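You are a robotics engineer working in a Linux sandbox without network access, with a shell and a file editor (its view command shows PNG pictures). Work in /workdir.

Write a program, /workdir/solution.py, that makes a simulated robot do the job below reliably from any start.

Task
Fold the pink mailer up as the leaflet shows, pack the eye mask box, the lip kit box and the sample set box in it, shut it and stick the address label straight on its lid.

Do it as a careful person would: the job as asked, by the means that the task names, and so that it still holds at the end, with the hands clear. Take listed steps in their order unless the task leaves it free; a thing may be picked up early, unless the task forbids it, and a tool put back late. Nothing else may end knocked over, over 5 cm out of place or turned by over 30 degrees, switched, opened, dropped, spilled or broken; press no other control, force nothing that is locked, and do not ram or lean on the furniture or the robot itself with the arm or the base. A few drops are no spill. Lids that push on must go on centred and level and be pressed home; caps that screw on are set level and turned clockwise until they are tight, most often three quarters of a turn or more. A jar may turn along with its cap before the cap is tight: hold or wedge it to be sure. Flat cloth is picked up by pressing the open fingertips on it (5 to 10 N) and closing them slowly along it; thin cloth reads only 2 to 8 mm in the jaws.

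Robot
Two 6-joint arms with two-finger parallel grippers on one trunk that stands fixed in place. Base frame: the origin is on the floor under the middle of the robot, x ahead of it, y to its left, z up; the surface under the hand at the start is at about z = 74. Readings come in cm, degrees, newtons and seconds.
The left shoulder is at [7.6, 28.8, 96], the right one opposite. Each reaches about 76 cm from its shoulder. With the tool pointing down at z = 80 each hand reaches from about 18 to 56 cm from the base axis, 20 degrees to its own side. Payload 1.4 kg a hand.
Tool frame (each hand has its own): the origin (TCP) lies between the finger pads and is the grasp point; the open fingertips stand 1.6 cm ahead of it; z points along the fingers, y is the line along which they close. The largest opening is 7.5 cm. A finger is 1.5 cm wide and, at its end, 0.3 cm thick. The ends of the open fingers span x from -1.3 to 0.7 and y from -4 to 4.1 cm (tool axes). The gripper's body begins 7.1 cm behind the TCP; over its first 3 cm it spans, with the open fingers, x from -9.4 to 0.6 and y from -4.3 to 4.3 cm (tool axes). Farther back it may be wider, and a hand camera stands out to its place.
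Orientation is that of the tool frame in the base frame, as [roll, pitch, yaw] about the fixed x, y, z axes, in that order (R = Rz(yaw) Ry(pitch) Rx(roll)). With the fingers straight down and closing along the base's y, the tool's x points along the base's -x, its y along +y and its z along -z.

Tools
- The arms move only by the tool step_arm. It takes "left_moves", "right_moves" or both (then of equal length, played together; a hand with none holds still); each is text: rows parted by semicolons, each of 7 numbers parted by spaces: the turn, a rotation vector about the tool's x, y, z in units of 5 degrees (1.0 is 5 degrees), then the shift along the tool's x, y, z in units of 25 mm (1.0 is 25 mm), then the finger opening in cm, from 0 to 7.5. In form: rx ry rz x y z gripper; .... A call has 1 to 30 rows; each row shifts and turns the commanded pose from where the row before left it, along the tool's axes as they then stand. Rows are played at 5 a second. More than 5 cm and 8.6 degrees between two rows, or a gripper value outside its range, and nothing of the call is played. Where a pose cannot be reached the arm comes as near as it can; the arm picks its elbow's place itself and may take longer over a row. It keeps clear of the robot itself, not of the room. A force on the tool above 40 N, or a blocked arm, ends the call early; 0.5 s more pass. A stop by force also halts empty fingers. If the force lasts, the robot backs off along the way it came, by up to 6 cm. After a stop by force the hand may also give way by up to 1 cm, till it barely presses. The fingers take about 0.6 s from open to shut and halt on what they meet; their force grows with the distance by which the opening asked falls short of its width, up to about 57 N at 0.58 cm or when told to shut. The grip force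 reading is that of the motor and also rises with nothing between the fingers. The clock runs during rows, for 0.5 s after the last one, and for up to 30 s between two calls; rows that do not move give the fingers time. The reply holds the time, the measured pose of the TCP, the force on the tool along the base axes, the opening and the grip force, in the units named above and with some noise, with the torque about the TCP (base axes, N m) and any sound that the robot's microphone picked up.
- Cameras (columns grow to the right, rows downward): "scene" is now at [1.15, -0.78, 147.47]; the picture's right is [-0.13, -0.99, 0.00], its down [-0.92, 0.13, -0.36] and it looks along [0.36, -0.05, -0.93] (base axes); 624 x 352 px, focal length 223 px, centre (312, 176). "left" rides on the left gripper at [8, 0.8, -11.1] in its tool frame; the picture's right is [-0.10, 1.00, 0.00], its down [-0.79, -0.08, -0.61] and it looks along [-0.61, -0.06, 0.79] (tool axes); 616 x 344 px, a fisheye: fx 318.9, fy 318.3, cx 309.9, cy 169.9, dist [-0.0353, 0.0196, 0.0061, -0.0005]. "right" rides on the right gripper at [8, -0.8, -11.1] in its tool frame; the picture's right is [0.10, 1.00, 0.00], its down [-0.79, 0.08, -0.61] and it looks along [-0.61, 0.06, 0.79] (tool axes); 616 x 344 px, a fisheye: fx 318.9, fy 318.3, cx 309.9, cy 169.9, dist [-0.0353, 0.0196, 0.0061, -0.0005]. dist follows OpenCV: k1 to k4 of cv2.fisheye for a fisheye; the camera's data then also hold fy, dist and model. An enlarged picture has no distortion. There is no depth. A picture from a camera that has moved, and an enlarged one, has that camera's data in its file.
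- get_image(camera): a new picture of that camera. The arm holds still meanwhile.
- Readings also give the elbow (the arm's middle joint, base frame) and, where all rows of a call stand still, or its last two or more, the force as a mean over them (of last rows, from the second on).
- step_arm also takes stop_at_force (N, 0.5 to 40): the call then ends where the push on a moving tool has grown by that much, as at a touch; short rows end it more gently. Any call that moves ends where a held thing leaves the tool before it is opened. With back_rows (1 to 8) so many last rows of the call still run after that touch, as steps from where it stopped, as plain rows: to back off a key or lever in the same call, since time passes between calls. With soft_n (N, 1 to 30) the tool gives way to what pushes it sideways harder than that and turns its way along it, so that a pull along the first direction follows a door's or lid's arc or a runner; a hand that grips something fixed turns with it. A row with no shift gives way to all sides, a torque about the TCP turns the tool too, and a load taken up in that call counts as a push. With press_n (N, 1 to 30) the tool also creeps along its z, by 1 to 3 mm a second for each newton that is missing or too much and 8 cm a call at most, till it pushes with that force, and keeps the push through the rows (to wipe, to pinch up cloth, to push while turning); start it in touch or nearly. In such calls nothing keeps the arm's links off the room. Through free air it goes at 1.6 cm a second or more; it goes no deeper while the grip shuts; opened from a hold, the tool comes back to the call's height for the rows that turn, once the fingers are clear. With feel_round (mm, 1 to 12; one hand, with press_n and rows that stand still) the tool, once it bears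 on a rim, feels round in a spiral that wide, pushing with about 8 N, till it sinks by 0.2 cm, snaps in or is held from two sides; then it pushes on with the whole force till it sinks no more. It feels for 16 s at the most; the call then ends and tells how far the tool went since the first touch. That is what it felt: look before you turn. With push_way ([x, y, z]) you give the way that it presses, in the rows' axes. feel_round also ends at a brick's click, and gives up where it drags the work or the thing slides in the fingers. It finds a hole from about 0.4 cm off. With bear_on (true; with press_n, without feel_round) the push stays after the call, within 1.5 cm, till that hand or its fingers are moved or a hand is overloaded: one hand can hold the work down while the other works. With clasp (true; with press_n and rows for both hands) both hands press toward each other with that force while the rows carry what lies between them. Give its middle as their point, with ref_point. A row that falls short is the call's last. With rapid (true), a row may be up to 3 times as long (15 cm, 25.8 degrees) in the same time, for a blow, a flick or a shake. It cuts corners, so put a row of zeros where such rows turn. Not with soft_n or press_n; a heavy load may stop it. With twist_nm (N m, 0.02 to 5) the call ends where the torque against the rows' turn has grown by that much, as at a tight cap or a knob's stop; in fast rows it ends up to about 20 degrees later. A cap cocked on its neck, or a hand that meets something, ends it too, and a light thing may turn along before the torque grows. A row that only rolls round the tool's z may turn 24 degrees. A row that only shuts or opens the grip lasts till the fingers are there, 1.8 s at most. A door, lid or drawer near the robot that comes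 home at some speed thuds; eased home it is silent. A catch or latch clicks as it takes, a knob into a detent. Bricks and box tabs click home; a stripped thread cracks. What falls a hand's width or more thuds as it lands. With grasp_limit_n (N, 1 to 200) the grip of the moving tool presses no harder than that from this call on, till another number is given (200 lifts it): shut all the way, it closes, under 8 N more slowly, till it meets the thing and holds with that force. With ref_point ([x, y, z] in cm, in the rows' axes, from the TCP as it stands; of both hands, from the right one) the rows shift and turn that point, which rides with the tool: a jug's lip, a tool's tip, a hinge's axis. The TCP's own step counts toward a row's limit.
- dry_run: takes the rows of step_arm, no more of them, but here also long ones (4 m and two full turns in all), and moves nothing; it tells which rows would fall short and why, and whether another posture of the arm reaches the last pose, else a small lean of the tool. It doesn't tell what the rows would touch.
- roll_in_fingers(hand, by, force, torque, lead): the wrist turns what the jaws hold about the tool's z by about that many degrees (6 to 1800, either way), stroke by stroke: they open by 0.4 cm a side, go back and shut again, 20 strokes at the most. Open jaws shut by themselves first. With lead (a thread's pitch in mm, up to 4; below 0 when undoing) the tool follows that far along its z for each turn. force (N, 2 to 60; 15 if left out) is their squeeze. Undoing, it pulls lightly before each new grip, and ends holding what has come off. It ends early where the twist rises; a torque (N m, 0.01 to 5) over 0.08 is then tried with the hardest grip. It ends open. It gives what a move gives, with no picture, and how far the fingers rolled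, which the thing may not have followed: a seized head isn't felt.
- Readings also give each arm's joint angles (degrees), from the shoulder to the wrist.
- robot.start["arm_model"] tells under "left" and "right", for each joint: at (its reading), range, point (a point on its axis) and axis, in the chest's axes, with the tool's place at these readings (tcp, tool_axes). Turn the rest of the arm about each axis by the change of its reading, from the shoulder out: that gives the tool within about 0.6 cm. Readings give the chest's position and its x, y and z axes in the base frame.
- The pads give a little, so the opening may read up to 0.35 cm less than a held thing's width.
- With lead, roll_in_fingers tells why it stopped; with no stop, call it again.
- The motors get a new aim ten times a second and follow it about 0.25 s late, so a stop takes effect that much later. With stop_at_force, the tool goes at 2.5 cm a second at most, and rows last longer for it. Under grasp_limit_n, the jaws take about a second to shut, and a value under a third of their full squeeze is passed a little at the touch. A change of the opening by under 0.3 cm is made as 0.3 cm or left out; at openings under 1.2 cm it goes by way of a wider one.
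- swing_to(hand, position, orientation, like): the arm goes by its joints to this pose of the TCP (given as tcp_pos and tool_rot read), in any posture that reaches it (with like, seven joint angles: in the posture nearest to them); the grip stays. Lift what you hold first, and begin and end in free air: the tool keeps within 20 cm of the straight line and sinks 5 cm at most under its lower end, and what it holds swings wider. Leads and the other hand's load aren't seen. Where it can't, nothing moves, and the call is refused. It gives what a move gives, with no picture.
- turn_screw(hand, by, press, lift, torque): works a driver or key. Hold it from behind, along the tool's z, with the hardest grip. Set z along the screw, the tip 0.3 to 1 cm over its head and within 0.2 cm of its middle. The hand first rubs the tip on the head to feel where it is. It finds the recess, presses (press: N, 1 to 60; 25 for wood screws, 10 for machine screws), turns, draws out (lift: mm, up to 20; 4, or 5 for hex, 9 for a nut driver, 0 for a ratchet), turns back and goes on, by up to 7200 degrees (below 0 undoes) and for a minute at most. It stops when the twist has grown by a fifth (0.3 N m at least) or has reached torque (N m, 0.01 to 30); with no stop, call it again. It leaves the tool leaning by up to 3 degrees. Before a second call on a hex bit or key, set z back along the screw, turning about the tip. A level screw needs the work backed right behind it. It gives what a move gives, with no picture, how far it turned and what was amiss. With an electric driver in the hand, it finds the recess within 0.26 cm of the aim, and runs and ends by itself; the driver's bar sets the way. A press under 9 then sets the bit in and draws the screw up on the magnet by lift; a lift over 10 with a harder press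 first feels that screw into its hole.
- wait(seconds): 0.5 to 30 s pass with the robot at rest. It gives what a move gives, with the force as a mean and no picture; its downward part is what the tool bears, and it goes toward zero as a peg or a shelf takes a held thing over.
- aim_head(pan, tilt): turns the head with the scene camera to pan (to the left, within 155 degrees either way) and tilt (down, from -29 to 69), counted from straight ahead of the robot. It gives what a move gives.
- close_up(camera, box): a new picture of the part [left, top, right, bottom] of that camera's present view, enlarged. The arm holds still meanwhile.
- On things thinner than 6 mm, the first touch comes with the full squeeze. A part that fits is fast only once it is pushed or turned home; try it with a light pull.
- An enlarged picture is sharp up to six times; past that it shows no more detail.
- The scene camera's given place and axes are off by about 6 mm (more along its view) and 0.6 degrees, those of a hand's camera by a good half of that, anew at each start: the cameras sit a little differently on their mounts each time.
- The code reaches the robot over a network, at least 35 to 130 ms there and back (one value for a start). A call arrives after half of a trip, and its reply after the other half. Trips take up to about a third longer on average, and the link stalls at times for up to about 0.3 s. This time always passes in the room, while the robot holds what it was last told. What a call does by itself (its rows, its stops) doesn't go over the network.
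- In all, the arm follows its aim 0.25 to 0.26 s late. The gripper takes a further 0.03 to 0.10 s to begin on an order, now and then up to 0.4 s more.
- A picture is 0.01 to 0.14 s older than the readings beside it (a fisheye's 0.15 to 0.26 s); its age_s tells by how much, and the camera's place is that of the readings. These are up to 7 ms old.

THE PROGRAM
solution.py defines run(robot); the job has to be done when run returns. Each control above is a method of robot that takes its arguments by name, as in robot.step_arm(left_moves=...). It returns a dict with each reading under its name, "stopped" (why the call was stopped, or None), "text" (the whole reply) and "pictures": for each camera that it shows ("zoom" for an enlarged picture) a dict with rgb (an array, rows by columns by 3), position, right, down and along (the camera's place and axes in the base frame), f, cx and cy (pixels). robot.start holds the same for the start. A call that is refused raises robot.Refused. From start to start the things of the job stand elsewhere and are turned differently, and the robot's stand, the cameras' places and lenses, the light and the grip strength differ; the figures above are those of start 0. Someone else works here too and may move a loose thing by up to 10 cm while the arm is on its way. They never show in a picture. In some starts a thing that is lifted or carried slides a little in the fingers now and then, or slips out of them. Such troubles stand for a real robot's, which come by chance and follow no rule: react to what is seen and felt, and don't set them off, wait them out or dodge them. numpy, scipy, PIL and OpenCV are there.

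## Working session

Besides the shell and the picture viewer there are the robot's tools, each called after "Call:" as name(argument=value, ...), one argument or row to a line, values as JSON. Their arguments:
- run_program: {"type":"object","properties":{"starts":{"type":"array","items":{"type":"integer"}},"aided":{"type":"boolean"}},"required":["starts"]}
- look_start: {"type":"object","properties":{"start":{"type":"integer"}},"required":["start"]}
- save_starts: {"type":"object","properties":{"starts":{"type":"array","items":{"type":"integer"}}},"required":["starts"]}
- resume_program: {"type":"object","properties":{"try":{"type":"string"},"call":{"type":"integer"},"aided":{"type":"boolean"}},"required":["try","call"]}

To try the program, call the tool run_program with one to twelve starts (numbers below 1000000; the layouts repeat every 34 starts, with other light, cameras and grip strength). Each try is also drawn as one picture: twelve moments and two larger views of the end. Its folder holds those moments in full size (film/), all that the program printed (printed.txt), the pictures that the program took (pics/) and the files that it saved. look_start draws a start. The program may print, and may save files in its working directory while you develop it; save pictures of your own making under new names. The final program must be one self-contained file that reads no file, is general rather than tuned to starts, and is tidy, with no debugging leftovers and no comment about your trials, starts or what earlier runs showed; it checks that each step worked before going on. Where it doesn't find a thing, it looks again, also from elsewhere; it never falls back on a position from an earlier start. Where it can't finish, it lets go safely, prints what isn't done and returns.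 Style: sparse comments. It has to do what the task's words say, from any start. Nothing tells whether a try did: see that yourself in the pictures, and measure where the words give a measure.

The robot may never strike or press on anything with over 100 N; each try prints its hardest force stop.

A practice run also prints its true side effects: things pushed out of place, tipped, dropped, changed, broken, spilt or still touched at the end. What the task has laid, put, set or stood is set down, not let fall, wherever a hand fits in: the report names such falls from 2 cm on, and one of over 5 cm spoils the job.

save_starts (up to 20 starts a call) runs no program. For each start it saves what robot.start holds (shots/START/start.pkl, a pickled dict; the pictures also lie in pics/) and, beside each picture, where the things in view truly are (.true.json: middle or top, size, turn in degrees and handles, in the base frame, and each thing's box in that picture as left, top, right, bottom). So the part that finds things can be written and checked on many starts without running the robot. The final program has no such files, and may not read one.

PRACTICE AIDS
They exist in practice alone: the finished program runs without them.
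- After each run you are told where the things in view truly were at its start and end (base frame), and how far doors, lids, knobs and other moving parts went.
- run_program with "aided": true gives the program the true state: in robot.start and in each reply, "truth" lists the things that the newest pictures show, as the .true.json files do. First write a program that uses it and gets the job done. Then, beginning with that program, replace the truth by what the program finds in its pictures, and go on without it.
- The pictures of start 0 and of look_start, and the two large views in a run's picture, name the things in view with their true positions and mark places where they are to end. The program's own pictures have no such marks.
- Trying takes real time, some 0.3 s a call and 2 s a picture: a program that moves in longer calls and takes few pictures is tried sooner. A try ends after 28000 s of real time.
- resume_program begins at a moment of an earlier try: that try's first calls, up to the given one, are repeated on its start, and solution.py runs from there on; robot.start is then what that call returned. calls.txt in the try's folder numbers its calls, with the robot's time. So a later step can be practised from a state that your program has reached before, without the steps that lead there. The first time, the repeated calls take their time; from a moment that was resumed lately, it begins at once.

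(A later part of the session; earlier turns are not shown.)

```bash
cd /workdir && ls src dev runs | tail -80 && wc -l src/*.py && cat dev/final.sh
```

```text
117_start525
117_start559
117_start578
117_start580
117_start586
117_start597
118_start578
119_start578
120_start136
120_start137
120_start138
120_start139
120_start140
120_start141
120_start143
120_start144
120_start145
120_start146
120_start147
120_start148
121_start149
121_start150
121_start151
121_start152
121_start153
121_start154
121_start155
121_start156
121_start157
121_start158
121_start159
121_start160
122_start142
122_start161
122_start162
122_start163
122_start164
122_start165
122_start166
122_start167
122_start168
122_start169
122_start170
122_start171
123_start13610
123_start204007
123_start27212
123_start340002
123_start34008
123_start442013
123_start510004
123_start680011
123_start68003
123_start7485
123_start850009
124_start13610
124_start510004
125_start13610
126_start13610
127_start510004
128_start13610

src:
a_geo.py
b_arm.py
c_view.py
d_model.py
e_fit.py
e_gcartons.py
e_hlabel.py
e_iroom.py
f_job.py
g_ashove.py
g_cartons.py
h_walls.py
i_sides.py
j_lid.py
k_label.py
y_run.py
z_run.py
   130 src/a_geo.py
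   357 src/b_arm.py
    86 src/c_view.py
   172 src/d_model.py
   250 src/e_fit.py
    82 src/e_gcartons.py
    90 src/e_hlabel.py
    34 src/e_iroom.py
   143 src/f_job.py
    73 src/g_ashove.py
   148 src/g_cartons.py
   394 src/h_walls.py
   116 src/i_sides.py
   190 src/j_lid.py
   228 src/k_label.py
     1 src/y_run.py
    32 src/z_run.py
  2526 total
#!/bin/bash
cd /workdir; cat src/[a-x]_*.py src/z_run.py | grep -v '#D$' > solution.py; python -m pyflakes solution.py 2>/dev/null; python -c "import solution" && wc solution.py; grep -nE "\b(see|peek|lseen|seen|tell|spy|brief|truth|NCALL|label_droop)\(|#D" solution.py
```

```bash
cd /workdir && cat src/g_a*.py
```

```text
# Places on the flat blank's edge with their outward normals, and the mean lever of its friction on the table.
SHOVE_EDGES = ((19, 5.5, Y), (19, -5.5, -Y), (22.4, 3, X), (22.4, -3, X), (7.7, 26, X), (13.5, 19.3, X), (3.5, 29.3, Y),
               (4, -12.1, -Y), (10, -11.9, -Y), (14.4, -8.5, X), (14.4, 8.5, X))
LEVER = 14.5


def apart(thing, other, spread=14.0):
    """How far apart two places of a thing are, counting its turn at the distance spread from its centre."""
    swing = np.radians(np.linalg.norm(rotvec(thing.R @ other.R.T)))
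    return np.hypot(np.linalg.norm(thing.centre - other.centre), spread * swing)


def on_table(job, point, margin):
    return (np.abs(point - job.table.centre) < job.table.half - margin)[:2].all()


def finger_way(arm, points, blocks):
    """Poses of the closed fingertips along the points, or None where the arm cannot go there."""
    for tilt in (16, 26, 4):
        way = [at(p, ori(bearing(p - arm.points[0]), tilt), 0) for p in points]
        if arm.rate([way[0].moved(3 * Z), *way, way[-1].moved(3 * Z)], blocks, floor=1.0) > 1.0:
            return way
    return None


def shove(job, goal):
    """One push with a fingertip on an edge that lies flat, which brings the mailer nearer to the goal."""
    m, blocks, options = job.m, job.things(), []
    rim = m.rim()
    margin = min(1.5, distance(blocks, rim).min() - 0.2)
    for (u, v, normal), k in product(SHOVE_EDGES, (-1, 1)):
        if m.on(NAMES[panel_at((V(u, v) - 0.5 * normal[:2]) * (k, 1))], k * u, v)[2] > TABLE + 0.8:
            continue
        point, normal = m(k * u, v), m.R @ (normal * (k, 1, 1))
        spin = np.cross(normal, point - m.centre) / LEVER ** 2
        step = 2 / np.linalg.norm(np.cross(spin, point - m.centre) - normal)
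        place, Q, tips = m, np.eye(3), [point + 2.2 * normal, point + 0.4 * normal]
        while len(tips) < 14 and distance(blocks, np.array(tips)).min() > 1.5:
            place = Block(place.centre - step * Q @ normal, turn(np.degrees(step * spin)) @ place.R, None)
            Q = place.R @ m.R.T
            tips = tips + [place.centre + Q @ (tips[1] - m.centre)]
            if distance(blocks, place.centre + (rim - m.centre) @ Q.T).min() < margin:
                break
            if on_table(job, place.centre, 8) and all(on_table(job, p, 1.5) for p in tips):
                options.append((apart(place, goal, LEVER), tips, place))
    for cost, tips, place in sorted(options, key=lambda option: option[0]):
        if cost > apart(m, goal, LEVER) - 0.4:
            break
        pushed = m.placed(place.centre, place.R)
        for arm in sorted((job.left, job.right), key=lambda arm: -arm.side * tips[-1][1]):
            way = finger_way(arm, tips[::-1], blocks)
            if way and min(arm.rate(way[:1], pushed.blocks()), arm.rate(way[-1:], m.blocks())) > 0.5:
                way = way[::-1]
                job.rig.go(arm, way[0].moved(4 * Z).freely(), way[0].moved(Z))
                job.rig.go(arm, *[pose.pushing(-4 * Z) for pose in way], speed=1.2)
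                job.m = pushed
                job.rig.go(arm, way[-1].moved(0.5 * (way[-2].p - way[-1].p) + Z), way[-2].moved(5 * Z), arm.rest)
                job.look(shift=2, spin=8, half=42)
                return
    raise Failed("the mailer cannot be brought within reach")


def reach_for(job, arm, grasp):
    """Take the arm to a grasp (a function of the mailer), shoving the mailer first if it is out of reach."""
    for _ in range(10):
        pose = grasp(job.m)
        if arm.rate([pose.back(7), pose], job.things()) > 0:
            job.rig.go(arm, pose.back(7).freely(), pose, speed=2)
            return
        shove(job, job.place(40, -4, -108))
    raise Failed("the mailer cannot be brought within reach")
```

```bash
cd /workdir && cat src/h_walls.py
```

```text
def ear_pose(m, angle, lean, grip=0, radius=2.4, height=2.9, slope=None, finger=0):
    """Fingers pointing at the back right ear's crease along the slope, their tips where it would be at that angle."""
    R, (c, s) = m.bent(earBR=angle if slope is None else slope).frame("earBR"), cs(lean)
    point = m.bent(earBR=angle).on("earBR", 8.98 + radius, 5.9 + height)
    return at(point, tool(R @ V(-c, -s, 0), R[:, 2]), grip, finger)


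def scoop_pose(m, lean, angle, radius, slope=82):
    return ear_pose(m, angle, lean, 4, radius, slope=slope, finger=-1)


def handle_pose(m, angle, wall, grip=0):
    return ear_pose(m.bent(back=wall), angle, 34, grip, height=3.6)


def side_tool(m, side, tilt, lean):
    """Fingers closing across a side wall, pointing inward by the tilt and towards the lid by the lean."""
    (c, s), (cl, sl) = cs(tilt), cs(lean)
    return tool(m.R @ V(-side * s * cl, sl, -c * cl), m.R @ V(-c, 0, side * s))


def front_pose(m, angle, grip, off=0.0):
    """The left hand's pinch of the front wall from above."""
    m = m.bent(front=angle)
    R, (c, s) = m.frame("front"), cs(32)
    return at(m.on("front", -4.5, -9.7, CARD / 2 + off), tool(R @ V(s, c, 0), R[:, 2]), grip)


def choose_places(job):
    """Shift the working places so that the blank and the left hand stay clear of the feeder, leaflet and wall."""
    blocks, blank = job.fixtures(), job.m

    def blank_room(shift):
        job.shift = shift
        rims = np.vstack([job.place(36, 1, -113).rim(), job.place(39, 1, -96).bent(back=60).rim()])
        return min(distance(blocks, rims).min(), 2.5) + shift @ (0.5, 0.15)

    def hand_room(y):
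        m = Mailer.lying(39, y, -88, blank.angles).bent(back=88)
        return 0.1 * y + sum(min(*[job.left.clearance(job.left.joints_for(pose)[0], blocks, 0) for pose in way], 2.0)
                             for way in (flap_approach(m, -1), back_ear_way(m, -1)[:6]))

    job.shift = max((V(x, y) for x in (0, -1, -2) for y in range(0, -9, -1)), key=blank_room)
    job.left_y = max(range(-4, -17, -2), key=hand_room)
    print("   places", job.shift, job.left_y)  #D


def drag_places(m, goal):
    return [m.towards(goal, share) for share in np.linspace(0, 1, 2 + int(apart(m, goal) / 3))]


def plan_scoop(job, goal):
    """The right hand's lean and the left hand's hold for taking the blank to the goal by its ear, or None."""
    m, things, arm = job.m, job.things(), job.right
    places = drag_places(m, goal)
    room = [distance(things, place.rim()).min() for place in places]
    if min(room) < min(1.0, room[0], room[-1]) - 0.3 or not on_table(job, m(16, 8.8), 1):
        return None
    for lean in (0, -8, 8, -15):
        poses = [scoop_pose(m, lean, *p) for p in ((0, 7), (56, 5.4), (3, 7, 48), (42, 2.4, 45))]
        way = [poses[0].moved(6 * Z), *poses, *[ear_pose(place, 45, lean) for place in places]]
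        if arm.rate(way, things, floor=1.0) < 1.0:
            continue
        joints = [arm.joints_for(pose)[0] for pose in poses]
        if max(q[2] for q in joints[:2]) > STIFF_ELBOW:
            continue
        for point in (m(u, v, CARD) for u, v in ((-4, 5), (-7, 5), (-4, 8.8), (-11, 3))):
            for tilt, swing in ((12, 8), (12, -30), (20, 0), (3, 0)):
                hold = at(point, ori(bearing(point - job.left.points[0]) + swing, tilt), 7)
                if all(job.left.rate([hold, hold.moved(8 * Z)], things, q, 1.5) > 1.5 for q in joints):
                    return lean, hold
    return None


def scoop(job, lean, hold):
    """Lift the back right ear off the table and pinch it, while the left hand holds the blank; False if that missed."""
    rig, arm, left, planned = job.rig, job.right, job.left, job.m
    over = scoop_pose(planned, lean, 0, 7)
    rig.go(left, hold.moved(8 * Z).freely(), hold.moved(3 * Z))
    rig.go(arm, over.moved(6 * Z).freely(), over.moved(3 * Z), over.moved(3 * Z))
    if job.look(dict(earBR=2 + planned["earBR"] / 2), arm) > 2.5:
        return False
    m, hold = job.m, hold.carried(planned, job.m)
    inward = -m.R[:, 0]

    def tip(*place):
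        return scoop_pose(m, lean, *place)

    rig.move({left: [hold.moved(Z), hold, hold.pushing(-16 * Z)], arm: [tip(0, 7).moved(1.3 * Z)]}, speed=0.7)
    if m["earBR"] < 18:
        down, edge = tip(-0.5, 6.44), tip(-0.5, 5.44)
        rig.go(arm, down, down.pushing(-4 * Z), edge.pushing(-3 * Z), edge.pushing(6 * inward - 4 * Z), speed=0.7)
        # Easing off lets the fingertip sink to the table again, so that it bears on the whole edge of the card.
        rig.go(arm, *[edge.pushing(a * inward - b * Z) for a, b in ((2.5, 7), (2.5, 7), (6, 7), (6, 3.5))])
        rig.go(arm, *[tip(a, 5.44).pushing(6 * (cs(a / 2)[0] * inward - cs(a / 2)[1] * Z)) for a in range(4, 57, 4)])
        peek(job, arm, "lifted")  #D
        rig.go(arm, tip(45, 6.2), tip(25, 8, 65), speed=2)
    rig.go(arm, tip(6, 7, 48), speed=2)
    rig.go(arm, tip(9, 5, 48), tip(20, 3.6, 48), tip(42, 2.4, 45), speed=1)
    rig.go(arm, *[ear_pose(m, 45, lean, grip, finger=-1) for grip in (3, 2, 1)], *[ear_pose(m, 45, lean)] * 3)
    rig.go(left, hold.moved(Z), hold.moved(8 * Z), left.rest)
    job.m = m.bent(earBR=42)
    print("   scooped", lean, arm.opening)  #D
    return PINCHED < arm.opening < 1


def release(job, *arms, opening=3.0, back=8.0):
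    """Open the fingers of the hands that are down where they are, and draw them back."""
    poses = {arm: arm.pose.opened(max(opening, arm.opening)) for arm in arms if arm.tip()[2] < TABLE + 18}
    if poses:
        job.rig.move({arm: [pose] * 3 + [pose.back(back)] for arm, pose in poses.items()}, grasp_limit_n=200)


def fetch_blank(job):
    """Bring the flat blank to the working place; ends with its back right ear in the right hand."""
    rig, arm, goal = job.rig, job.right, job.place(36, 1, -113).bent(earBR=42)
    job.park(job.left, arm)
    job.look(half=42)
    for _ in range(8):
        for _ in range(12):
            plan = plan_scoop(job, goal)
            if plan:
                break
            shove(job, job.place(36, -2, -100))
        if plan and scoop(job, *plan):
            lean = plan[0]
            drag = [ear_pose(m.bent(back=6), 45, lean) for m in drag_places(job.m, goal)]
            rig.go(arm, *drag, ear_pose(goal, 42, lean), speed=2)
            job.m = goal
            if arm.opening > PINCHED and job.look() < 3:
                m = job.m
                rig.go(arm, *[ear_pose(m, 42, lean, 1.5)] * 2, handle_pose(m, 42, 0, 1.5), *[handle_pose(m, 42, 0)] * 4)
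                if arm.opening > PINCHED:
                    return
        release(job, arm, back=4)
        job.park(job.left, arm)
        job.m = job.m.bent(earBR=min(job.m["earBR"], 12))
        job.look(dict(earBR=8), half=42)
    raise Failed("the blank could not be picked up")


def take_stock(job):
    """Let go of the mailer and see how its walls and ears have sprung back."""
    release(job, job.left, job.right, opening=4)
    job.park(job.left, job.right)
    job.m = Mailer.lying(*job.m.t[:2], job.m.yaw, job.m.angles).bent(front=42, back=42)
    job.look(dict(front=12, back=12), shift=2, spin=8, half=42)
    job.look(dict(front=3, back=4, lid=2, earBR=16, earFR=16, earBL=8, earFL=8), half=42)


def regain_ear(job):
    """Take the back right ear again where it stands."""
    def grasp(m, grip=5.5):
        return handle_pose(m, max(m["earBR"], 42 - m["back"] / 3), m["back"], grip)

    if job.m["back"] < 16:
        return fetch_blank(job)
    reach_for(job, job.right, grasp)
    job.rig.go(job.right, grasp(job.m, 2), *[grasp(job.m, 0)] * 4)
    print("   ear again", job.right.opening)  #D


def crease_back_wall(job):
    """Fold the back wall well over by its ear and keep it there, so that it will stand by itself."""
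    rig, arm = job.rig, job.right

    def sweep(wall):
        m = first.towards(last, np.clip((wall - 20) / 70, 0, 1))
        return handle_pose(m, np.interp(wall, (0, 60, 90, 115), (42, 22, 10, 0)), wall)

    for _ in range(4):
        first, last = job.m, job.place(38, 0, -80)
        if arm.opening > PINCHED:
            rig.go(arm, *[sweep(wall) for wall in (*range(10, 141, 10), 145) if wall > first["back"]])
            see(job, "over")  #D
            rig.call("wait", seconds=25)
            rig.go(arm, *map(sweep, range(140, 79, -10)))
            job.m = last.bent(back=80, earBR=14)
        print("   creased", arm.opening)  #D
        if arm.opening > PINCHED:
            return
        take_stock(job)
        regain_ear(job)
    raise Failed("the back wall could not be creased")


def catch_front_wall(job):
    """Lean the back wall back till the floor tips up, take the front wall and set the floor down again."""
    rig, left, right = job.rig, job.left, job.right
    first, last = job.m, job.place(39, 1, -102)
    leaning = [handle_pose(first.towards(last, t), 14 + 10 * t, 80 - 40 * t) for t in np.linspace(0, 1, 6)]
    rig.go(right, *leaning, speed=2, spin=4)
    if right.opening < PINCHED:
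        return False
    job.m = last.placed(last.centre, turn(-26 * last.R[:, 0]) @ last.R).bent(back=66, earBR=24)
    job.look(dict(back=6, lid=3, front=2 + last["front"] / 4, wingR=8), lift=1.2)
    tipped = job.m
    wide = front_pose(tipped, 30, 7, -1.5)
    rig.go(left, wide.back(6).moved(6 * Z).freely(), wide.back(6), wide, speed=2)
    rig.go(left, *[front_pose(tipped, 30, *p) for p in ((5, -1), (3, -0.5), (1, 0), (0, 0), (0, 0), (0, 0))])
    print("   front", left.opening)  #D
    if left.opening < PINCHED:
        release(job, left, opening=7)
        job.park(left)
        rig.go(right, *leaning[::-1], speed=2, spin=4)
        job.m = first
        return False
    flat, shares = job.place(39, 1, -96), np.linspace(0, 1, 8)
    rig.move({left: [front_pose(tipped.towards(flat, t), 30 + 62 * t, 0) for t in shares],
              right: [handle_pose(last.towards(flat, t), 24, 40 + 50 * t, 1.5) for t in shares]}, together=True)
    job.m = flat.bent(back=75, earBR=15)
    release(job, right, back=6)
    job.park(right)
    see(job, "lowered")  #D
    return left.opening > PINCHED


def regain_front_wall(job):
    """Pinch a front wall that has sprung back half way, and bring it upright to the working place."""
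    rig, left, angle = job.rig, job.left, job.m["front"] + 14
    reach_for(job, left, lambda m: front_pose(m, angle, 5.5, -1.2))
    m = job.m
    rig.go(left, *[front_pose(m, angle, *p) for p in ((3, -1), (1.5, -0.6), (0, -0.3), (0, 0), (0, 0), (0, 0))])
    print("   front regained", left.opening)  #D
    if left.opening < PINCHED:
        return False
    job.m = job.place(42, 0, -99)
    way = [front_pose(m.towards(job.m, t), angle + (92 - angle) * t, 0) for t in np.linspace(0, 1, 8)]
    rig.go(left, *way, speed=1.5)
    return left.opening > PINCHED


def raise_front_wall(job):
    """Ends with the left hand holding the front wall upright and the floor down on the table."""
    rig, left = job.rig, job.left
    for _ in range(5):
        if regain_front_wall(job) if job.m["front"] > 32 else catch_front_wall(job):
            rig.go(left, left.goal.pushing(-6 * Z), speed=1)
            rig.go(left, left.pose.opened(0), *[left.pose.opened(1.5)] * 3)
            job.m = job.m.bent(front=68)
            job.look(dict(front=8, back=8, lid=1, earBR=10, wingR=8))
            m = job.m = job.m.bent(front=90)
            rig.go(left, front_pose(m, 85, 1.5), *[front_pose(m, 91, 0)] * 4, front_pose(m, 91, 0).pushing(-3 * Z))
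            print("   front again", left.opening)  #D
            if left.opening > PINCHED:
                return
        take_stock(job)
        if job.m["front"] <= 32:
            regain_ear(job)
            crease_back_wall(job)
    raise Failed("the front wall could not be raised")


def back_ear_way(m, side):
    """Poses in which a fingertip pushes a back ear right round; low down where the wall is loose, or it would open."""
    name, loose, outward = "earB" + "LR"[side > 0], m["back"] < 82, side * m.R[:, 0]
    m = m.bent(back=63) if loose else m
    way = [at(m.bent(**{name: a}).on(name, side * 12.4, 7.5 if loose else 8.3, -0.35),
              side_tool(m, side, 45, np.interp(a, (0, 130), (18 * (side < 0), 42))), 0)
           for a in (-20, *range(0, 166 if loose else 196, 15))]
    return [way[0].moved(5 * outward + 5 * Z).freely(), way[0].moved(3 * outward), *way]


def front_ear_way(m, side):
    """Poses in which a fingertip pushes a front ear right round; the leaning left one swings wide of the corner."""
    def tip(angle):
        (c, s), wide = cs(angle), np.interp(angle, (15, 75, 135, 180), (0, 0.9, 0.9, 0)) * (side < 0)
        height, tilt, lean = (3.8, 20, np.interp(angle, (0, 120), (10, 0))) if side > 0 else (4.6, 35, 16)
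        point = m(side * (9 + 3.6 * c + 0.4 * s), -5.9 + 3.6 * s - 0.6 * c + wide, height)
        return at(point, side_tool(m, side, tilt, lean), 0)

    return [tip(-30).moved(8 * Z).freely(), tip(-30).moved(3 * Z), *map(tip, range(-30, 181, 15))]


def push_ear(job, side, way, seconds):
    rig, arm = job.rig, job.arm(side)
    rig.go(arm, *way[:3])
    rig.go(arm, *way[3:], speed=2)
    see(job, "ear", (4 * side, 0, 3), 20)  #D
    rig.call("wait", seconds=float(seconds))
    rig.go(arm, *way[:6:-1], way[7].moved(5 * side * job.m.R[:, 0] + 7 * Z))


def fold_ears(job, side, enough, holds=(1, 1)):
    """Push the back and the front ear of a side round; the longer (s) they are held, the less they spring back."""
    back, front = "earB" + "LR"[side > 0], "earF" + "LR"[side > 0]
    for seconds in (holds, np.maximum(holds, 12), (20, 20)):
        if min(job.m[back], job.m[front]) >= enough:
            return
        if job.m[back] < enough:
            loose = job.m["back"] < 82
            push_ear(job, side, back_ear_way(job.m, side), seconds[0] + 9 * loose)
            job.m = job.m.bent(back=61 if loose else job.m["back"], **{back: 82})
        if job.m[front] < enough:
            push_ear(job, side, front_ear_way(job.m, side), seconds[1])
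            job.m = job.m.bent(**{front: 88})
        job.park(job.arm(side))
        job.look({"front": 2, "back": 5, "lid": 1, "wingR": 5, back: 24, front: 24}, half=28)
    if min(job.m[back], job.m[front]) < enough - 10:
        raise Failed("an ear does not stay folded")


def pull_back_wall(job):
    """Pinch the back right ear from above and pull its wall upright; it falls back less far than before."""
    rig, arm, m = job.rig, job.right, job.m

    def ear(wall, grip, angle=90):
        point = m.bent(back=wall, earBR=angle).on("earBR", 12.18, 9.1)
        return at(point, side_tool(m, 1, 0, 35 + 0.4 * (wall - 90)), grip)

    wide = ear(m["back"], 5, m["earBR"])
    rig.go(arm, wide.back(8).freely(), wide)
    rig.go(arm, ear(m["back"], 2), *[ear(m["back"], 0)] * 4, grasp_limit_n=200)
    print("   back ear", arm.opening)  #D
    if arm.opening > PINCHED:
        rig.go(arm, *[ear(wall, 0) for wall in (*np.linspace(m["back"], 94, 5), 94)])
        see(job, "pulled", (4, 0, 3), 20)  #D
        rig.go(arm, *[ear(84, 0)] * 2)
        job.m = m.bent(back=76)
    release(job, arm, back=7)
    job.look(dict(front=2, back=5, earBR=8, earFR=6))


def clamp_ears(job):
    """Pinch both right ears lightly, drag the back one down till its wall is upright and grip; False if it is not."""
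    rig, arm, m = job.rig, job.right, job.m

    def both(wall, grip):
        """Only the last centimetre of the fingers grips, so their tips have to be in the gap between the ears."""
        point = m.bent(back=wall, earBR=90).on("earBR", 14.42 + job.overlap, 7.2)
        return at(point, side_tool(m, 1, 0, 22 + 0.4 * (wall - 77)), grip)

    wall = m["back"]
    wide = both(wall, 6).moved(2.5 * max(cs(m["earBR"])[0], 0) * m.R[:, 0])
    rig.go(arm, wide.back(9).freely(), wide)
    rig.settle(arm, both(wall, 1.5))
    start = arm.goal
    # The first touch on thin card is often harder than asked for.
    for opening in (1.5, 1.9, 1.3, 1.7, 2.1, 1.4, 1.8, 2.2, 1.6, 2.0):
        rig.go(arm, *[start.opened(opening)] * 3, grasp_limit_n=4)
        rig.go(arm, *[start.opened(0)] * 7, grasp_limit_n=1)
        print("   both ears", arm.opening, arm.squeeze)  #D
        if arm.squeeze < 9:
            break
    for _ in range(9):
        short = 87 - job.m["back"]
        if abs(short) < 2.5 or wall > 106 or not PINCHED < arm.opening < DOUBLE:
            break
        wall += np.sign(short) * np.clip(0.7 * abs(short) + 4 * (wall == m["back"]), 3, 10)
        rig.go(arm, *[both(wall, 0).moved(start.p - both(m["back"], 0).p)] * 2, speed=0.5)
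        job.look(dict(back=5, lid=0.5), shift=0.3, spin=1)
    print("   dragged", arm.opening, arm.squeeze, wall)  #D
    rig.go(arm, *[arm.goal] * 5, grasp_limit_n=200)
    print("   clamped", arm.opening, m.local(arm.tip()))  #D
    return PINCHED < arm.opening < DOUBLE and 83 < job.m["back"] < 91


def clamp_walls(job):
    """With the left hand on the front wall, get both walls upright in one pinch of the right hand."""
    for _ in range(7):
        fold_ears(job, 1, 66)
        if job.m["back"] < 72:
            pull_back_wall(job)
        if job.m["back"] < 69:
            continue
        if clamp_ears(job):
            release(job, job.left, opening=2)
            job.park(job.left)
            job.m = job.m.bent(earBR=88, earFR=88)
            if walls_upright(job):
                return
            regain_walls(job)
        else:
            release(job, job.right, back=9)
            job.overlap += -0.25 if job.overlap > 0.1 else 0.7
            job.m = job.m.bent(back=min(job.m["back"], 75))
            job.look(dict(front=2, back=6, earBR=8, earFR=6))
    raise Failed("the back wall could not be set upright")


def walls_upright(job):
    """Whether the right hand still has both ears; a wall that it has lost springs far back."""
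    job.m = job.m.bent(front=89)
    job.look(dict(front=13, back=4, lid=1), spin=5)
    return job.right.opening > PINCHED and job.m["front"] > 80 and job.m["back"] > 81


def regain_walls(job):
    """Begin again at the front wall; the next pinch of the ears goes farther onto the one that was lost."""
    job.overlap = np.clip(job.overlap + 0.2 * (job.m["front"] <= 80) - 0.25 * (job.m["back"] <= 81), -0.05, 0.9)
    take_stock(job)
    raise_front_wall(job)
```

```bash
cd /workdir && cat src/f_job.py src/d_model.py src/z_run.py; cat dev/e.py; cat runs/128_start13610/log.txt | tail -40
```

```text
class Job:
    """The robot and what it knows of the things on the table."""

    def __init__(self, robot):
        self.rig = Rig(robot)
        self.rig.obstacles = self.obstacles
        self.left, self.right = self.rig.left, self.rig.right
        self.m = self.table = self.label = None
        self.wall, self.leaflet, self.cartons = [], [], {}
        self.shift, self.left_y, self.overlap = np.zeros(2), 0.0, 0.45

    def fixtures(self):
        return self.wall + self.leaflet + (self.label.blocks if self.label else [])

    def things(self):
        return self.fixtures() + [carton.block for carton in self.cartons.values()]

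    def obstacles(self):
        return self.things() + (self.m.blocks() if self.m else [])

    def arm(self, side):
        """The arm on that side of the mailer; +1 is its right."""
        return self.right if side > 0 else self.left

    def place(self, x, y, yaw):
        """The mailer at a working place, shifted clear of the things around."""
        return Mailer.lying(*(self.shift + (x, y)), yaw, self.m.angles)

    def park(self, *arms):
        self.rig.move({arm: [arm.rest] for arm in arms})

    def spread_arms(self):
        self.rig.move({arm: [at(V(4, 58 * arm.side, 98), ori(95 * arm.side)).freely()]
                       for arm in (self.left, self.right)})

    def views(self, centre, half):
        """Ever new views of a place: enlarged, past the spread arms, with the head turned, and from the hands."""
        rig = self.rig
        yield rig.scene_view(centre, half)
        self.spread_arms()
        yield rig.scene_view(centre, half)
        for pan in (25, -25, 0):
            rig.call("aim_head", pan=pan, tilt=62)
            yield rig.scene_view()
        arm = self.left if centre[1] > 0 else self.right
        for offset in ((0, 0), (-8, 12), (-8, -12)):
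            spot = V(min(centre[0], 42), centre[1], TABLE + 26) + (*offset, 0)
            pose = at(spot, ori(bearing(spot - arm.points[0]), 20))
            if arm.rate([pose], self.obstacles()) > 2:
                rig.go(arm, pose.freely(), pose)
                yield rig.hand_view(arm)

    def find(self, name, finder, centre, half, enough=0.6):
        for view in self.views(centre, half):
            thing, score = finder(view)
            print("   find", name, round(score, 2))  #D
            if score > enough:
                return thing
        raise Failed(f"the {name} was not found")

    def look(self, free=None, arm=None, shift=1.0, spin=3.0, lift=0.0, half=32):
        """Fit the mailer and its free creases {name: spread} to new pictures; returns how far it has strayed."""
        known, middle = self.m, self.m.rim().mean(0)
        views = [self.rig.scene_view(middle, half)] + ([self.rig.hand_view(arm)] if arm else [])
        fit = fit_creases(views, known, shift, spin, free or {}, lift)
        if fit.share < 0.45:
            views[0] = self.rig.scene_view(middle, 45)
            other = fit_creases(views, Silhouette(views[0], known).best_place(known), 1.5, 4.0, free or {}, lift)
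            fit = other if other.count > 1.25 * fit.count else fit
        self.m = fit.mailer
        seen(self, views, fit, known, free)  #D
        return np.linalg.norm(self.m.centre - known.centre) + abs(wrap(self.m.yaw - known.yaw)) / 6


def map_room(job, view):
    job.table = table = find_table(view)
    job.wall = [Block(table.centre + V(table.half[0] + 5, 0, 30), np.eye(3), V(5, 100, 40))]
    leaflet, share = find_leaflet(view, table)
    if share > 0.5:
        foot = leaflet.centre - 13.3 * Z + 2 * unit(leaflet.R[:, 1] * (1, 1, 0))
        job.leaflet = [leaflet, Block(foot, rz(bearing(leaflet.R[:, 0])), V(21, 9.7, 0.5))]


def calibration_views(job, arm):
    """Pictures of the flat blank from several postures of the arm."""
    m, views = job.m, []
    spots = sorted((m(u, v) for u, v in ((0, 0), (0, 6), (0, 12), (0, 18), (10, 0), (-10, 0))),
                   key=lambda p: np.linalg.norm(p[:2] - (45, 0)))
    for heading, tilt, roll, height in ((15, 10, 0, 15), (75, 12, 0, 10), (45, 30, 55, 9)):
        R = ori(-arm.side * heading, tilt, -arm.side * roll)
        sight = R @ unit(V(-7.4, 0, 12.7))
        poses = (at(p + sight * height / sight[2], R, 7.5) for p in spots)
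        pose = next((pose for pose in poses if arm.rate([pose], job.things(), arm.other.aim) > 0.5), None)
        if pose:
            job.rig.go(arm, pose.freely(), pose)
            views.append(job.rig.hand_view(arm))
    job.park(arm)
    return views


def recast(job, view):
    """Correct the places that were found before the scene camera was calibrated."""
    things = [job.label, *job.cartons.values()]
    pixels = [view.px(thing.centre) for thing in things]
    view.place()
    job.label, *cartons = (thing._replace(centre=view.on_level(px, thing.centre[2]))
                           for thing, px in zip(things, pixels))
    job.cartons = {carton.name: carton for carton in cartons}
    map_room(job, view)


def survey(job):
    """Find everything on the table and calibrate the arms and the cameras against the flat blank."""
    rig = job.rig
    job.spread_arms()
    rig.call("aim_head", pan=0, tilt=62)
    whole = rig.scene_view()
    map_room(job, whole)
    job.label = job.find("address label", find_label, V(34, 42, TABLE + Label.HEIGHT), 42)
    for name in Carton.KINDS:
        locate_carton(job, name)
    job.m = job.find("mailer", find_blank, V(40, 5, TABLE), 60)
    for _ in range(3):
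        job.look(shift=1.5, spin=4.0, half=42)
        views = [rig.scene_view(), rig.scene_view(job.m(0, 7), 42)]
        priors = {None: (np.zeros(6), np.diag(rig.HEAD_SPREAD ** -2.0))}
        for arm in (job.right, job.left):
            own = calibration_views(job, arm)
            priors[arm] = calibrate_camera(arm, own)
            views += own
        # All pictures must show the blank at one place.
        if job.look(half=42) < 0.6:
            fit = fit_mailer(views, job.m, priors=priors)
            print("   calibrated", round(fit.share, 2), len(views), job.left.error[:6], job.right.error[:6])  #D
            if fit.share > 0.4:
                job.m = fit.mailer
                recast(job, whole)
                return
        rig.head_error, job.left.error, job.right.error = np.zeros(6), *np.zeros((2, len(Arm.SPREAD)))
        job.spread_arms()
    raise Failed("the cameras do not agree on the mailer's place")


# The blank in flat coordinates: u along the floor, v towards the lid, z up from the table.
CARD = 0.3
WALL = 6.3


def _panels():
    ear = [(8.98, 6.25), (14.1, 6.25), (14.42, 6.6), (14.42, 10.4), (12.0, 11.72), (8.98, 11.98)]
    wing = [(8.18, 12.4), (9.3, 12.7), (10.4, 13.35), (11.5, 14.35), (12.5, 15.7), (13.5, 17.3),
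            (13.5, 21.25), (8.18, 23.0)]
    tuck = [(7.72, 23.64), (7.72, 27.3), (7.55, 28.1), (7.1, 28.75), (6.5, 29.17), (5.7, 29.32)]

    def flip(outline, a, b=1):
        return [(a * u, b * v) for u, v in outline]

    def both(outline):
        return outline + flip(outline, -1)[::-1]

    # name: parent, point on the crease, its axis, outline
    out = {"floor": (None, (0, 0), (1, 0), both([(9.33, -5.9), (9.33, 5.9)])),
           "front": ("floor", (0, -5.9), (-1, 0),
                     both([(9.0, -5.9), (9.0, -12.12), (1.05, -12.12), (0.85, -11.5), (0.35, -11.1)])),
           "back": ("floor", (0, 5.9), (1, 0), both([(9.0, 5.9), (9.0, 12.19)])),
           "lid": ("back", (0, 12.19), (1, 0), both([(8.18, 12.19), (8.18, 23.64)])),
           "tuck": ("lid", (0, 23.64), (1, 0), both(tuck))}
    for side, k in (("R", 1), ("L", -1)):
        for name, parent, u, outline in (
                ("outer", "floor", 9.33, [(9.33, -6.0), (15.63, -6.0), (15.63, 6.0), (9.33, 6.0)]),
                ("top", "outer" + side, 15.63, [(15.63, -5.6), (16.31, -5.6), (16.31, 5.6), (15.63, 5.6)]),
                ("inner", "top" + side, 16.31, [(16.31, -5.6), (22.42, -5.3), (22.42, 5.3), (16.31, 5.6)]),
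                ("earF", "front", 8.98, flip(ear, 1, -1)), ("earB", "back", 8.98, ear), ("wing", "lid", 8.18, wing)):
            out[name + side] = (parent, (u * k, 0), (0, -k), flip(outline, k))
    return out


PANELS = _panels()
NAMES = list(PANELS)
CORNERS = np.cumsum([0] + [len(panel[3]) for panel in PANELS.values()])


def _carries():
    """carries[i, j]: the crease of panel i moves panel j."""
    out = np.eye(len(NAMES), dtype=bool)
    for j, name in enumerate(NAMES[1:], 1):
        out[:, j] |= out[:, NAMES.index(PANELS[name][0])]
    return out


def _layout():
    ids = np.full((1000, 1000), -1, np.int8)
    for i, name in enumerate(NAMES):
        mask = np.zeros(ids.shape, np.uint8)
        cv2.fillPoly(mask, [np.round((np.array(PANELS[name][3]) + (25, 15)) * 320).astype(np.int32)], 1, shift=4)
        ids[mask > 0] = i
    return ids


CARRIES = _carries()
LAYOUT = _layout()


def panel_at(uv):
    cell = np.clip(np.round((uv + (25, 15)) * 20), 0, 999).astype(int)
    return LAYOUT[cell[..., 1], cell[..., 0]]


def _edge_samples(step=0.6):
    """Rows of: panel, u, v, outward direction, the panel across the crease or -1."""
    rows = []
    for i, name in enumerate(NAMES):
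        outline = np.array(PANELS[name][3])
        for a, b in zip(outline, np.roll(outline, -1, 0)):
            count = max(1, int(np.linalg.norm(b - a) / step))
            normal = unit([(b - a)[1], (a - b)[0]])
            for t in (np.arange(count) + 0.5) / count:
                p = a + (b - a) * t
                out = normal if panel_at(p - 0.15 * normal) == i else -normal
                other = int(panel_at(p + 0.12 * out))
                joined = other >= 0 and (PANELS[NAMES[other]][0] == name or PANELS[name][0] == NAMES[other])
                rows.append((i, *p, *out, other if joined else -1))
    return np.array(rows)


EDGES = _edge_samples()


class Mailer:
    """Pose of the mailer's floor and the angles of its creases."""

    def __init__(self, R, t, angles=None):
        self.R, self.t = R, np.array(t, float)
        self.angles = {**dict.fromkeys(NAMES[1:], 0.0), **(angles or {})}
        frames = {"floor": (self.R, self.t)}
        self.pivots, self.axes = np.zeros((2, len(NAMES), 3))
        for i, name in enumerate(NAMES[1:], 1):
            parent, point, axis, _ = PANELS[name]
            pivot, Q = V(*point, CARD / 2), turn(V(*axis, 0) * self.angles[name])
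            R, t = frames[parent]
            frames[name] = R @ Q, t + R @ (pivot - Q @ pivot)
            self.pivots[i], self.axes[i] = R @ pivot + t, R @ V(*axis, 0)
        self.Rs, self.ts = (np.array(part) for part in zip(*frames.values()))

    @classmethod
    def lying(cls, x, y, yaw, angles=None):
        return cls(rz(yaw), V(x, y, TABLE), angles)

    def __call__(self, u, v, z=0.0):
        return self.t + self.R @ V(u, v, z)

    def __getitem__(self, crease):
        return self.angles[crease]

    def local(self, points):
        return (np.asarray(points) - self.t) @ self.R

    @property
    def yaw(self):
        return bearing(self.R[:, 0])

    @property
    def centre(self):
        """The middle of the back wall's crease, about which the blank balances."""
        return self(0, 5.9)

    def frame(self, panel):
        return self.Rs[NAMES.index(panel)]

    def bent(self, **angles):
        return Mailer(self.R, self.t, {**self.angles, **angles})

    def placed(self, centre, R):
        return Mailer(R, centre - 5.9 * R[:, 1], self.angles)

    def towards(self, other, share):
        """That share of the way to the other's pose and angles."""
        moved = self.placed(self.centre + share * (other.centre - self.centre),
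                            turn(share * rotvec(other.R @ self.R.T)) @ self.R)
        return moved.bent(**{name: a + share * (other[name] - a) for name, a in self.angles.items()})

    def rim(self):
        k = EDGES[::3, 0].astype(int)
        return np.einsum("nij,nj->ni", self.Rs[k, :, :2], EDGES[::3, 1:3]) + self.ts[k]

    def outlines(self):
        """The corners of all panels, panel after panel."""
        return np.vstack([np.array(PANELS[name][3]) @ R.T[:2] + t + CARD / 2 * R[:, 2]
                          for name, R, t in zip(NAMES, self.Rs, self.ts)])

    def on(self, panel, u, v, z=CARD / 2):
        i = NAMES.index(panel)
        return self.Rs[i] @ V(u, v, z) + self.ts[i]

    def blocks(self, *panels):
        out = []
        for name in panels or NAMES:
            outline = np.array(PANELS[name][3])
            low, high = outline.min(0), outline.max(0)
            out.append(Block(self.on(name, *(low + high) / 2), self.frame(name), V(*(high - low) / 2, CARD / 2)))
        return out

    def first_hit(self, eye, points, skip=None):
        """Along the rays from the eye through the points: the nearest panel and its range (1 at the point)."""
        start = np.einsum("kji,kj->ki", self.Rs, eye - self.ts)
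        way = (points - eye) @ self.Rs
        reach = (CARD / 2 - start[:, None, 2]) / np.where(np.abs(way[..., 2]) < 1e-6, 1e-6, way[..., 2])
        hit = panel_at(start[:, None, :2] + reach[..., None] * way[..., :2]) == np.arange(len(NAMES))[:, None]
        if skip is not None:
            hit[skip, np.arange(len(points))] = False
        reach = np.where(hit & (reach > 0), reach, np.inf)
        best = reach.min(0)
        return np.where(np.isfinite(best), reach.argmin(0), -1), best


def let_go(job):
    """Lower a shut hand till it touches, then open both hands and take them out of the way."""
    trouble = (Failed, job.rig.robot.Refused)
    for arm in (job.left, job.right):
        with suppress(*trouble):
            if arm.grip < PINCHED:
                job.rig.go(arm, arm.pose.opened(0).moved((TABLE + 1 - arm.tip()[2]) * Z), speed=0.5, stop_at_force=10)
        with suppress(*trouble):
            release(job, arm, opening=min(arm.opening + 2.5, 7.5))
        with suppress(*trouble):
            job.park(arm)


def run(robot):
    job = Job(robot)
    to_do = {
        "fold the mailer": (survey, choose_places, clear_cartons, fetch_blank, crease_back_wall, raise_front_wall,
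                            clamp_walls, left_side, right_side),
        "pack the boxes": (pack,),
        "shut the lid": (fold_wings, tuck_in),
        "stick on the label": (stick_label,),
    }
    try:
        for name in list(to_do):
            for step in to_do[name]:
                step(job)
            del to_do[name]
    except (Failed, robot.Refused) as reason:
        let_go(job)
        print(f"Stopped: {reason}. Not done: {', '.join(to_do)}.")
    else:
        print("The mailer is folded, packed, shut and labelled.")
def exp(job):
    for place in ((35, -13, -52), (33, -6, -80), (46, 6, -120), (36, -18, -70)):
        print("CASE", place)
        carry_box(job, job.right, *place, dict(front=13, back=4, lid=1))
        regain_walls(job)
        clamp_walls(job)
CASE (35, -13, -52)
   LOOK 142 (33.7,-13.0,-52) moved [-1.3 -0. ] -0 share 0.48/98  front=92 back=85 lid=-1 | 
   LOOK 145 (33.7,-12.9,-52) moved [0.  0.2] 0 share 0.53/137  front=56 back=74 | 
   LOOK 146 (33.7,-12.8,-52) moved [-0.  0.] -0 share 0.55/141  front=56 back=74 lid=-1 earBR=85 earFR=78 earBL=1 earFL=2 | 
   LOOK 150 (30.0,-13.1,-71) moved [ 0.4 -0.1] -0 share 0.51/131   | 
FAILED nt_wall
    if regain_front_wall(job) if job.m["front"] > 32 else catch_front_wall(job):
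       ~~~~~~~~~~~~~~~~~^^^^^
  File "solution.py", line 1786, in regain_front_wall
    reach_for(job, left, lambda m: front_pose(m, angle, 5.5, -1.2))
    ~~~~~~~~~^^^^^^^^^^^^^^^^^^^^^^^^^^^^^^^^^^^^^^^^^^^^^^^^^^^^^^
  File "solution.py", line 1414, in reach_for
    shove(job, job.place(40, -4, -108))
    ~~~~~^^^^^^^^^^^^^^^^^^^^^^^^^^^^^^
  File "solution.py", line 1404, in shove
    raise Failed("the mailer cannot be brought within reach")
<run_path>.Failed: the mailer cannot be brought within reach

SAVED end call 150 t None
```

```bash
cd /workdir && cat src/i_sides.py; cat runs/127_start510004/log.txt | cut -c1-170 | tail -70
```

```text
def carry_box(job, arm, x, y, yaw, free, press=5):
    """Carry the mailer by the pinch that the arm has on it and press it on the table; False if it has strayed."""
    m, pose = job.m, arm.pose.opened(0)
    goal = Mailer.lying(x, y, yaw, m.angles)
    there = pose.carried(m, goal)
    job.rig.go(arm, pose.moved(1.5 * Z), there.moved(1.5 * Z), there.pushing(-press * Z), speed=1.5)
    job.m = goal
    return job.look(free) < 2.8


def flap_pose(m, side, u, z, grip, tilt, lean):
    """The inner fingertip at that place in the middle of a side flap."""
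    return at(m(side * u, -0.3, z), side_tool(m, side, tilt, lean), grip, side)


def flap_approach(m, side):
    under = flap_pose(m, side, 20, 1.8, 0, 52, 10)
    return [under.moved(4.0 * side * m.R[:, 0] + height * Z) for height in (8, 1.5)] + [under]


def side_pose(m, side, grip, tilt=0, height=1.5):
    """A pinch of the folded side wall from above."""
    return at(m(side * 8.95, -0.3, height), side_tool(m, side, tilt, 25), grip)


def roll_side(job, side):
    """Roll a side flap over the ears and squeeze it till its tabs click into the floor; False if they do not."""
    rig, m, arm, end = job.rig, job.m, job.arm(side), "LR"[side > 0]
    holder, hold = arm.other, arm.other.goal
    aside = at(hold.p + hold.R @ TIP, turn(-5 * side * m.R[:, 1]) @ hold.R, 0, push=hold.push)
    above, *under = flap_approach(m, side)

    def poses(*places):
        return [flap_pose(m, side, *place) for place in places]

    rig.move({holder: [aside.moved(4 * Z)], arm: [above.freely()]}, speed=1.5)
    rig.go(arm, *under)
    see(job, "lifted")  #D
    rig.move({holder: [hold], arm: poses((19.2, 4.2, 0, 52, 12))}, speed=1.0, together=True)
    see(job, "under")  #D
    over = poses((17.1, 7.7, 0, 52, 14), (13.7, 10.2, 1, 52, 16), (10.2, 11, 4, 52, 18), (7.8, 10.4, 6.5, 54, 20),
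                 (6.5, 8.8, 7, 56, 20), (6.5, 7.2, 6.6, 58, 20), (6.9, 6, 6, 60, 20))
    rig.go(arm, *over[:-1], over[-1].pushing(-5 * Z), speed=1.5)
    peek(job, arm, "pressed")  #D
    clicks = rig.clicks
    for pose in poses((5.6, 5.2, 6, 40, 22), (5, 3.8, 5.6, 20, 24), (5.6, 2.4, 4.4, 5, 25),
                      (6.6, 1.7, 3.2, 0, 25), (7.9, 1.6, 1.6, 0, 25)):
        rig.go(arm, pose, speed=1.0, spin=5)
    peek(job, arm, "low")  #D
    for _ in range(4):
        rig.go(arm, *[side_pose(m, side, 0)] * 3, grasp_limit_n=200)
        print("   squeezed", arm.opening)  #D
        if not DOUBLE < arm.opening < 2.5:
            break
        rig.move({arm: [side_pose(m, side, 0, -11).pushing(-9 * Z)], holder: [aside]}, spin=3, together=True)
        rig.go(arm, side_pose(m, side, 1.5, -11), side_pose(m, side, 2.2, -11))
        rig.move({arm: [side_pose(m, side, 2.2)], holder: [hold]}, together=True)
        peek(job, arm, "open")  #D
        if rig.clicks > clicks:
            job.m = m.bent(**{"outer" + end: 90, "top" + end: 85, "inner" + end: 95})
            return True
    release(job, arm, opening=5, back=10)
    job.m = m.bent(**{"outer" + end: 45, "top" + end: 45, "inner" + end: 20})
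    job.park(arm)
    job.look({"outer" + end: 13, "top" + end: 13, "inner" + end: 8, "earB" + end: 24, "earF" + end: 24})
    return False


def left_side(job):
    for _ in range(6):
        arrived = carry_box(job, job.right, 39, job.left_y, -88, dict(front=13, back=4, lid=1))
        if arrived and min(job.m["front"], job.m["back"]) > 81:
            fold_ears(job, -1, 85, (6, 20))
            if walls_upright(job) and roll_side(job, -1):
                return
        if not walls_upright(job):
            regain_walls(job)
            clamp_walls(job)
    raise Failed("the left wall did not click home")


def hold_left_wall(job):
    for _ in range(3):
        pinch = side_pose(job.m, -1, 0, height=2.5)
        if job.left.opening > 2.5:
            job.rig.go(job.left, pinch.opened(3).back(8).freely())
        job.rig.go(job.left, pinch.opened(3), *[pinch] * 3, speed=2)
        print("   left wall", job.left.opening)  #D
        if DOUBLE < job.left.opening < 1.4:
            return
        release(job, job.left, opening=4, back=9)
        job.park(job.left)
        job.look(dict(front=2, back=4, lid=1), shift=2, spin=6)
    raise Failed("the left wall was missed")


def right_side(job):
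    hold_left_wall(job)
    release(job, job.right, back=9)
    job.park(job.right)
    job.look(dict(front=2, back=4, lid=1))
    for _ in range(4):
        if job.left.opening < DOUBLE:
            release(job, job.left, opening=4, back=9)
            job.look(dict(front=2, back=4, lid=1), shift=2, spin=6)
            hold_left_wall(job)
        carry_box(job, job.left, 39, 3, -92, dict(front=2, back=4, lid=1, earBR=8, earFR=8))
        fold_ears(job, 1, 80)
        if job.left.opening > DOUBLE and roll_side(job, 1):
            release(job, job.left, job.right, back=9)
            job.park(job.left, job.right)
            job.look(dict(front=1, back=4, lid=2, wingL=4, wingR=6, tuck=2))
            return
    raise Failed("the right wall did not click home")


STEP left_side
   NOTE 126 stopped in row 8 (right hand): the held thing left the tool; the commanded pose is now the measured one
   LOOK 130 (41.8,-6.0,-96) moved [ 2.8 10. ] -8 share 0.82/202  front=53 back=76 lid=1 | 
   LOOK 131 (41.9,-6.0,-96) moved [ 0. -0.] -0 share 0.81/179  front=53 back=76 lid=0 | 
   LOOK 136 (42.1,-5.5,-96) moved [0.2 0.6] -0 share 0.76/203  front=52 back=76 | 
   LOOK 137 (42.1,-5.5,-96) moved [-0.  0.] 0 share 0.82/213  front=53 back=76 lid=-0 earBR=72 earFR=88 earBL=-1 earFL=1 | 
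   front regained 0.27
   LOOK 143 (45.1,-4.4,-98) moved [ 3.1 -1.4] 1 share 0.74/89  front=66 back=72 lid=-0 earBR=73 wingR=-8 | 
   front again 0.27
   back ear 0.21
   SEE 148 pulled 
   LOOK 151 (45.4,-4.8,-99) moved [ 0.2 -0.4] -0 share 0.65/93  front=90 back=77 earBR=71 earFR=88 | 
   both ears 0.3 5.3
   LOOK 158 (45.4,-4.8,-99) moved [ 0. -0.] -0 share 0.78/113  back=79 lid=-0 | 
   LOOK 160 (45.3,-4.8,-99) moved [-0.  0.] 0 share 0.70/109  back=84 lid=-0 | 
   LOOK 162 (45.3,-4.8,-99) moved [-0.  0.] -0 share 0.71/117  back=88 lid=-0 | 
   dragged 0.3 3.8 95.53207629461339
   clamped 0.21 [8.81 0.45 1.6 ]
   LOOK 166 (45.3,-4.8,-99) moved [0. 0.] 0 share 0.79/171  front=92 back=88 lid=-1 | 
   LOOK 168 (38.9,-15.9,-88) moved [-0.1  0.1] -0 share 0.89/179  front=92 back=88 lid=-1 | 
   SEE 171 ear 
   SEE 176 ear 
   LOOK 180 (38.8,-16.0,-86) moved [-0.1 -0.2] 2 share 0.88/151  front=92 back=87 lid=-1 wingR=-5 earBL=100 earFL=91 | 
   LOOK 181 (38.8,-16.0,-86) moved [-0. -0.] -0 share 0.87/173  front=92 back=87 lid=-1 | 
   SEE 184 lifted 
   SEE 186 under 
   PEEK 188 pressed 
   PEEK 194 low 
   squeezed 1.74
   PEEK 199 open 
   NOTE 200 heard: click, click
   squeezed 0.87
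   PEEK 204 open 
SAVED left_side call 204 t None
DONE
```

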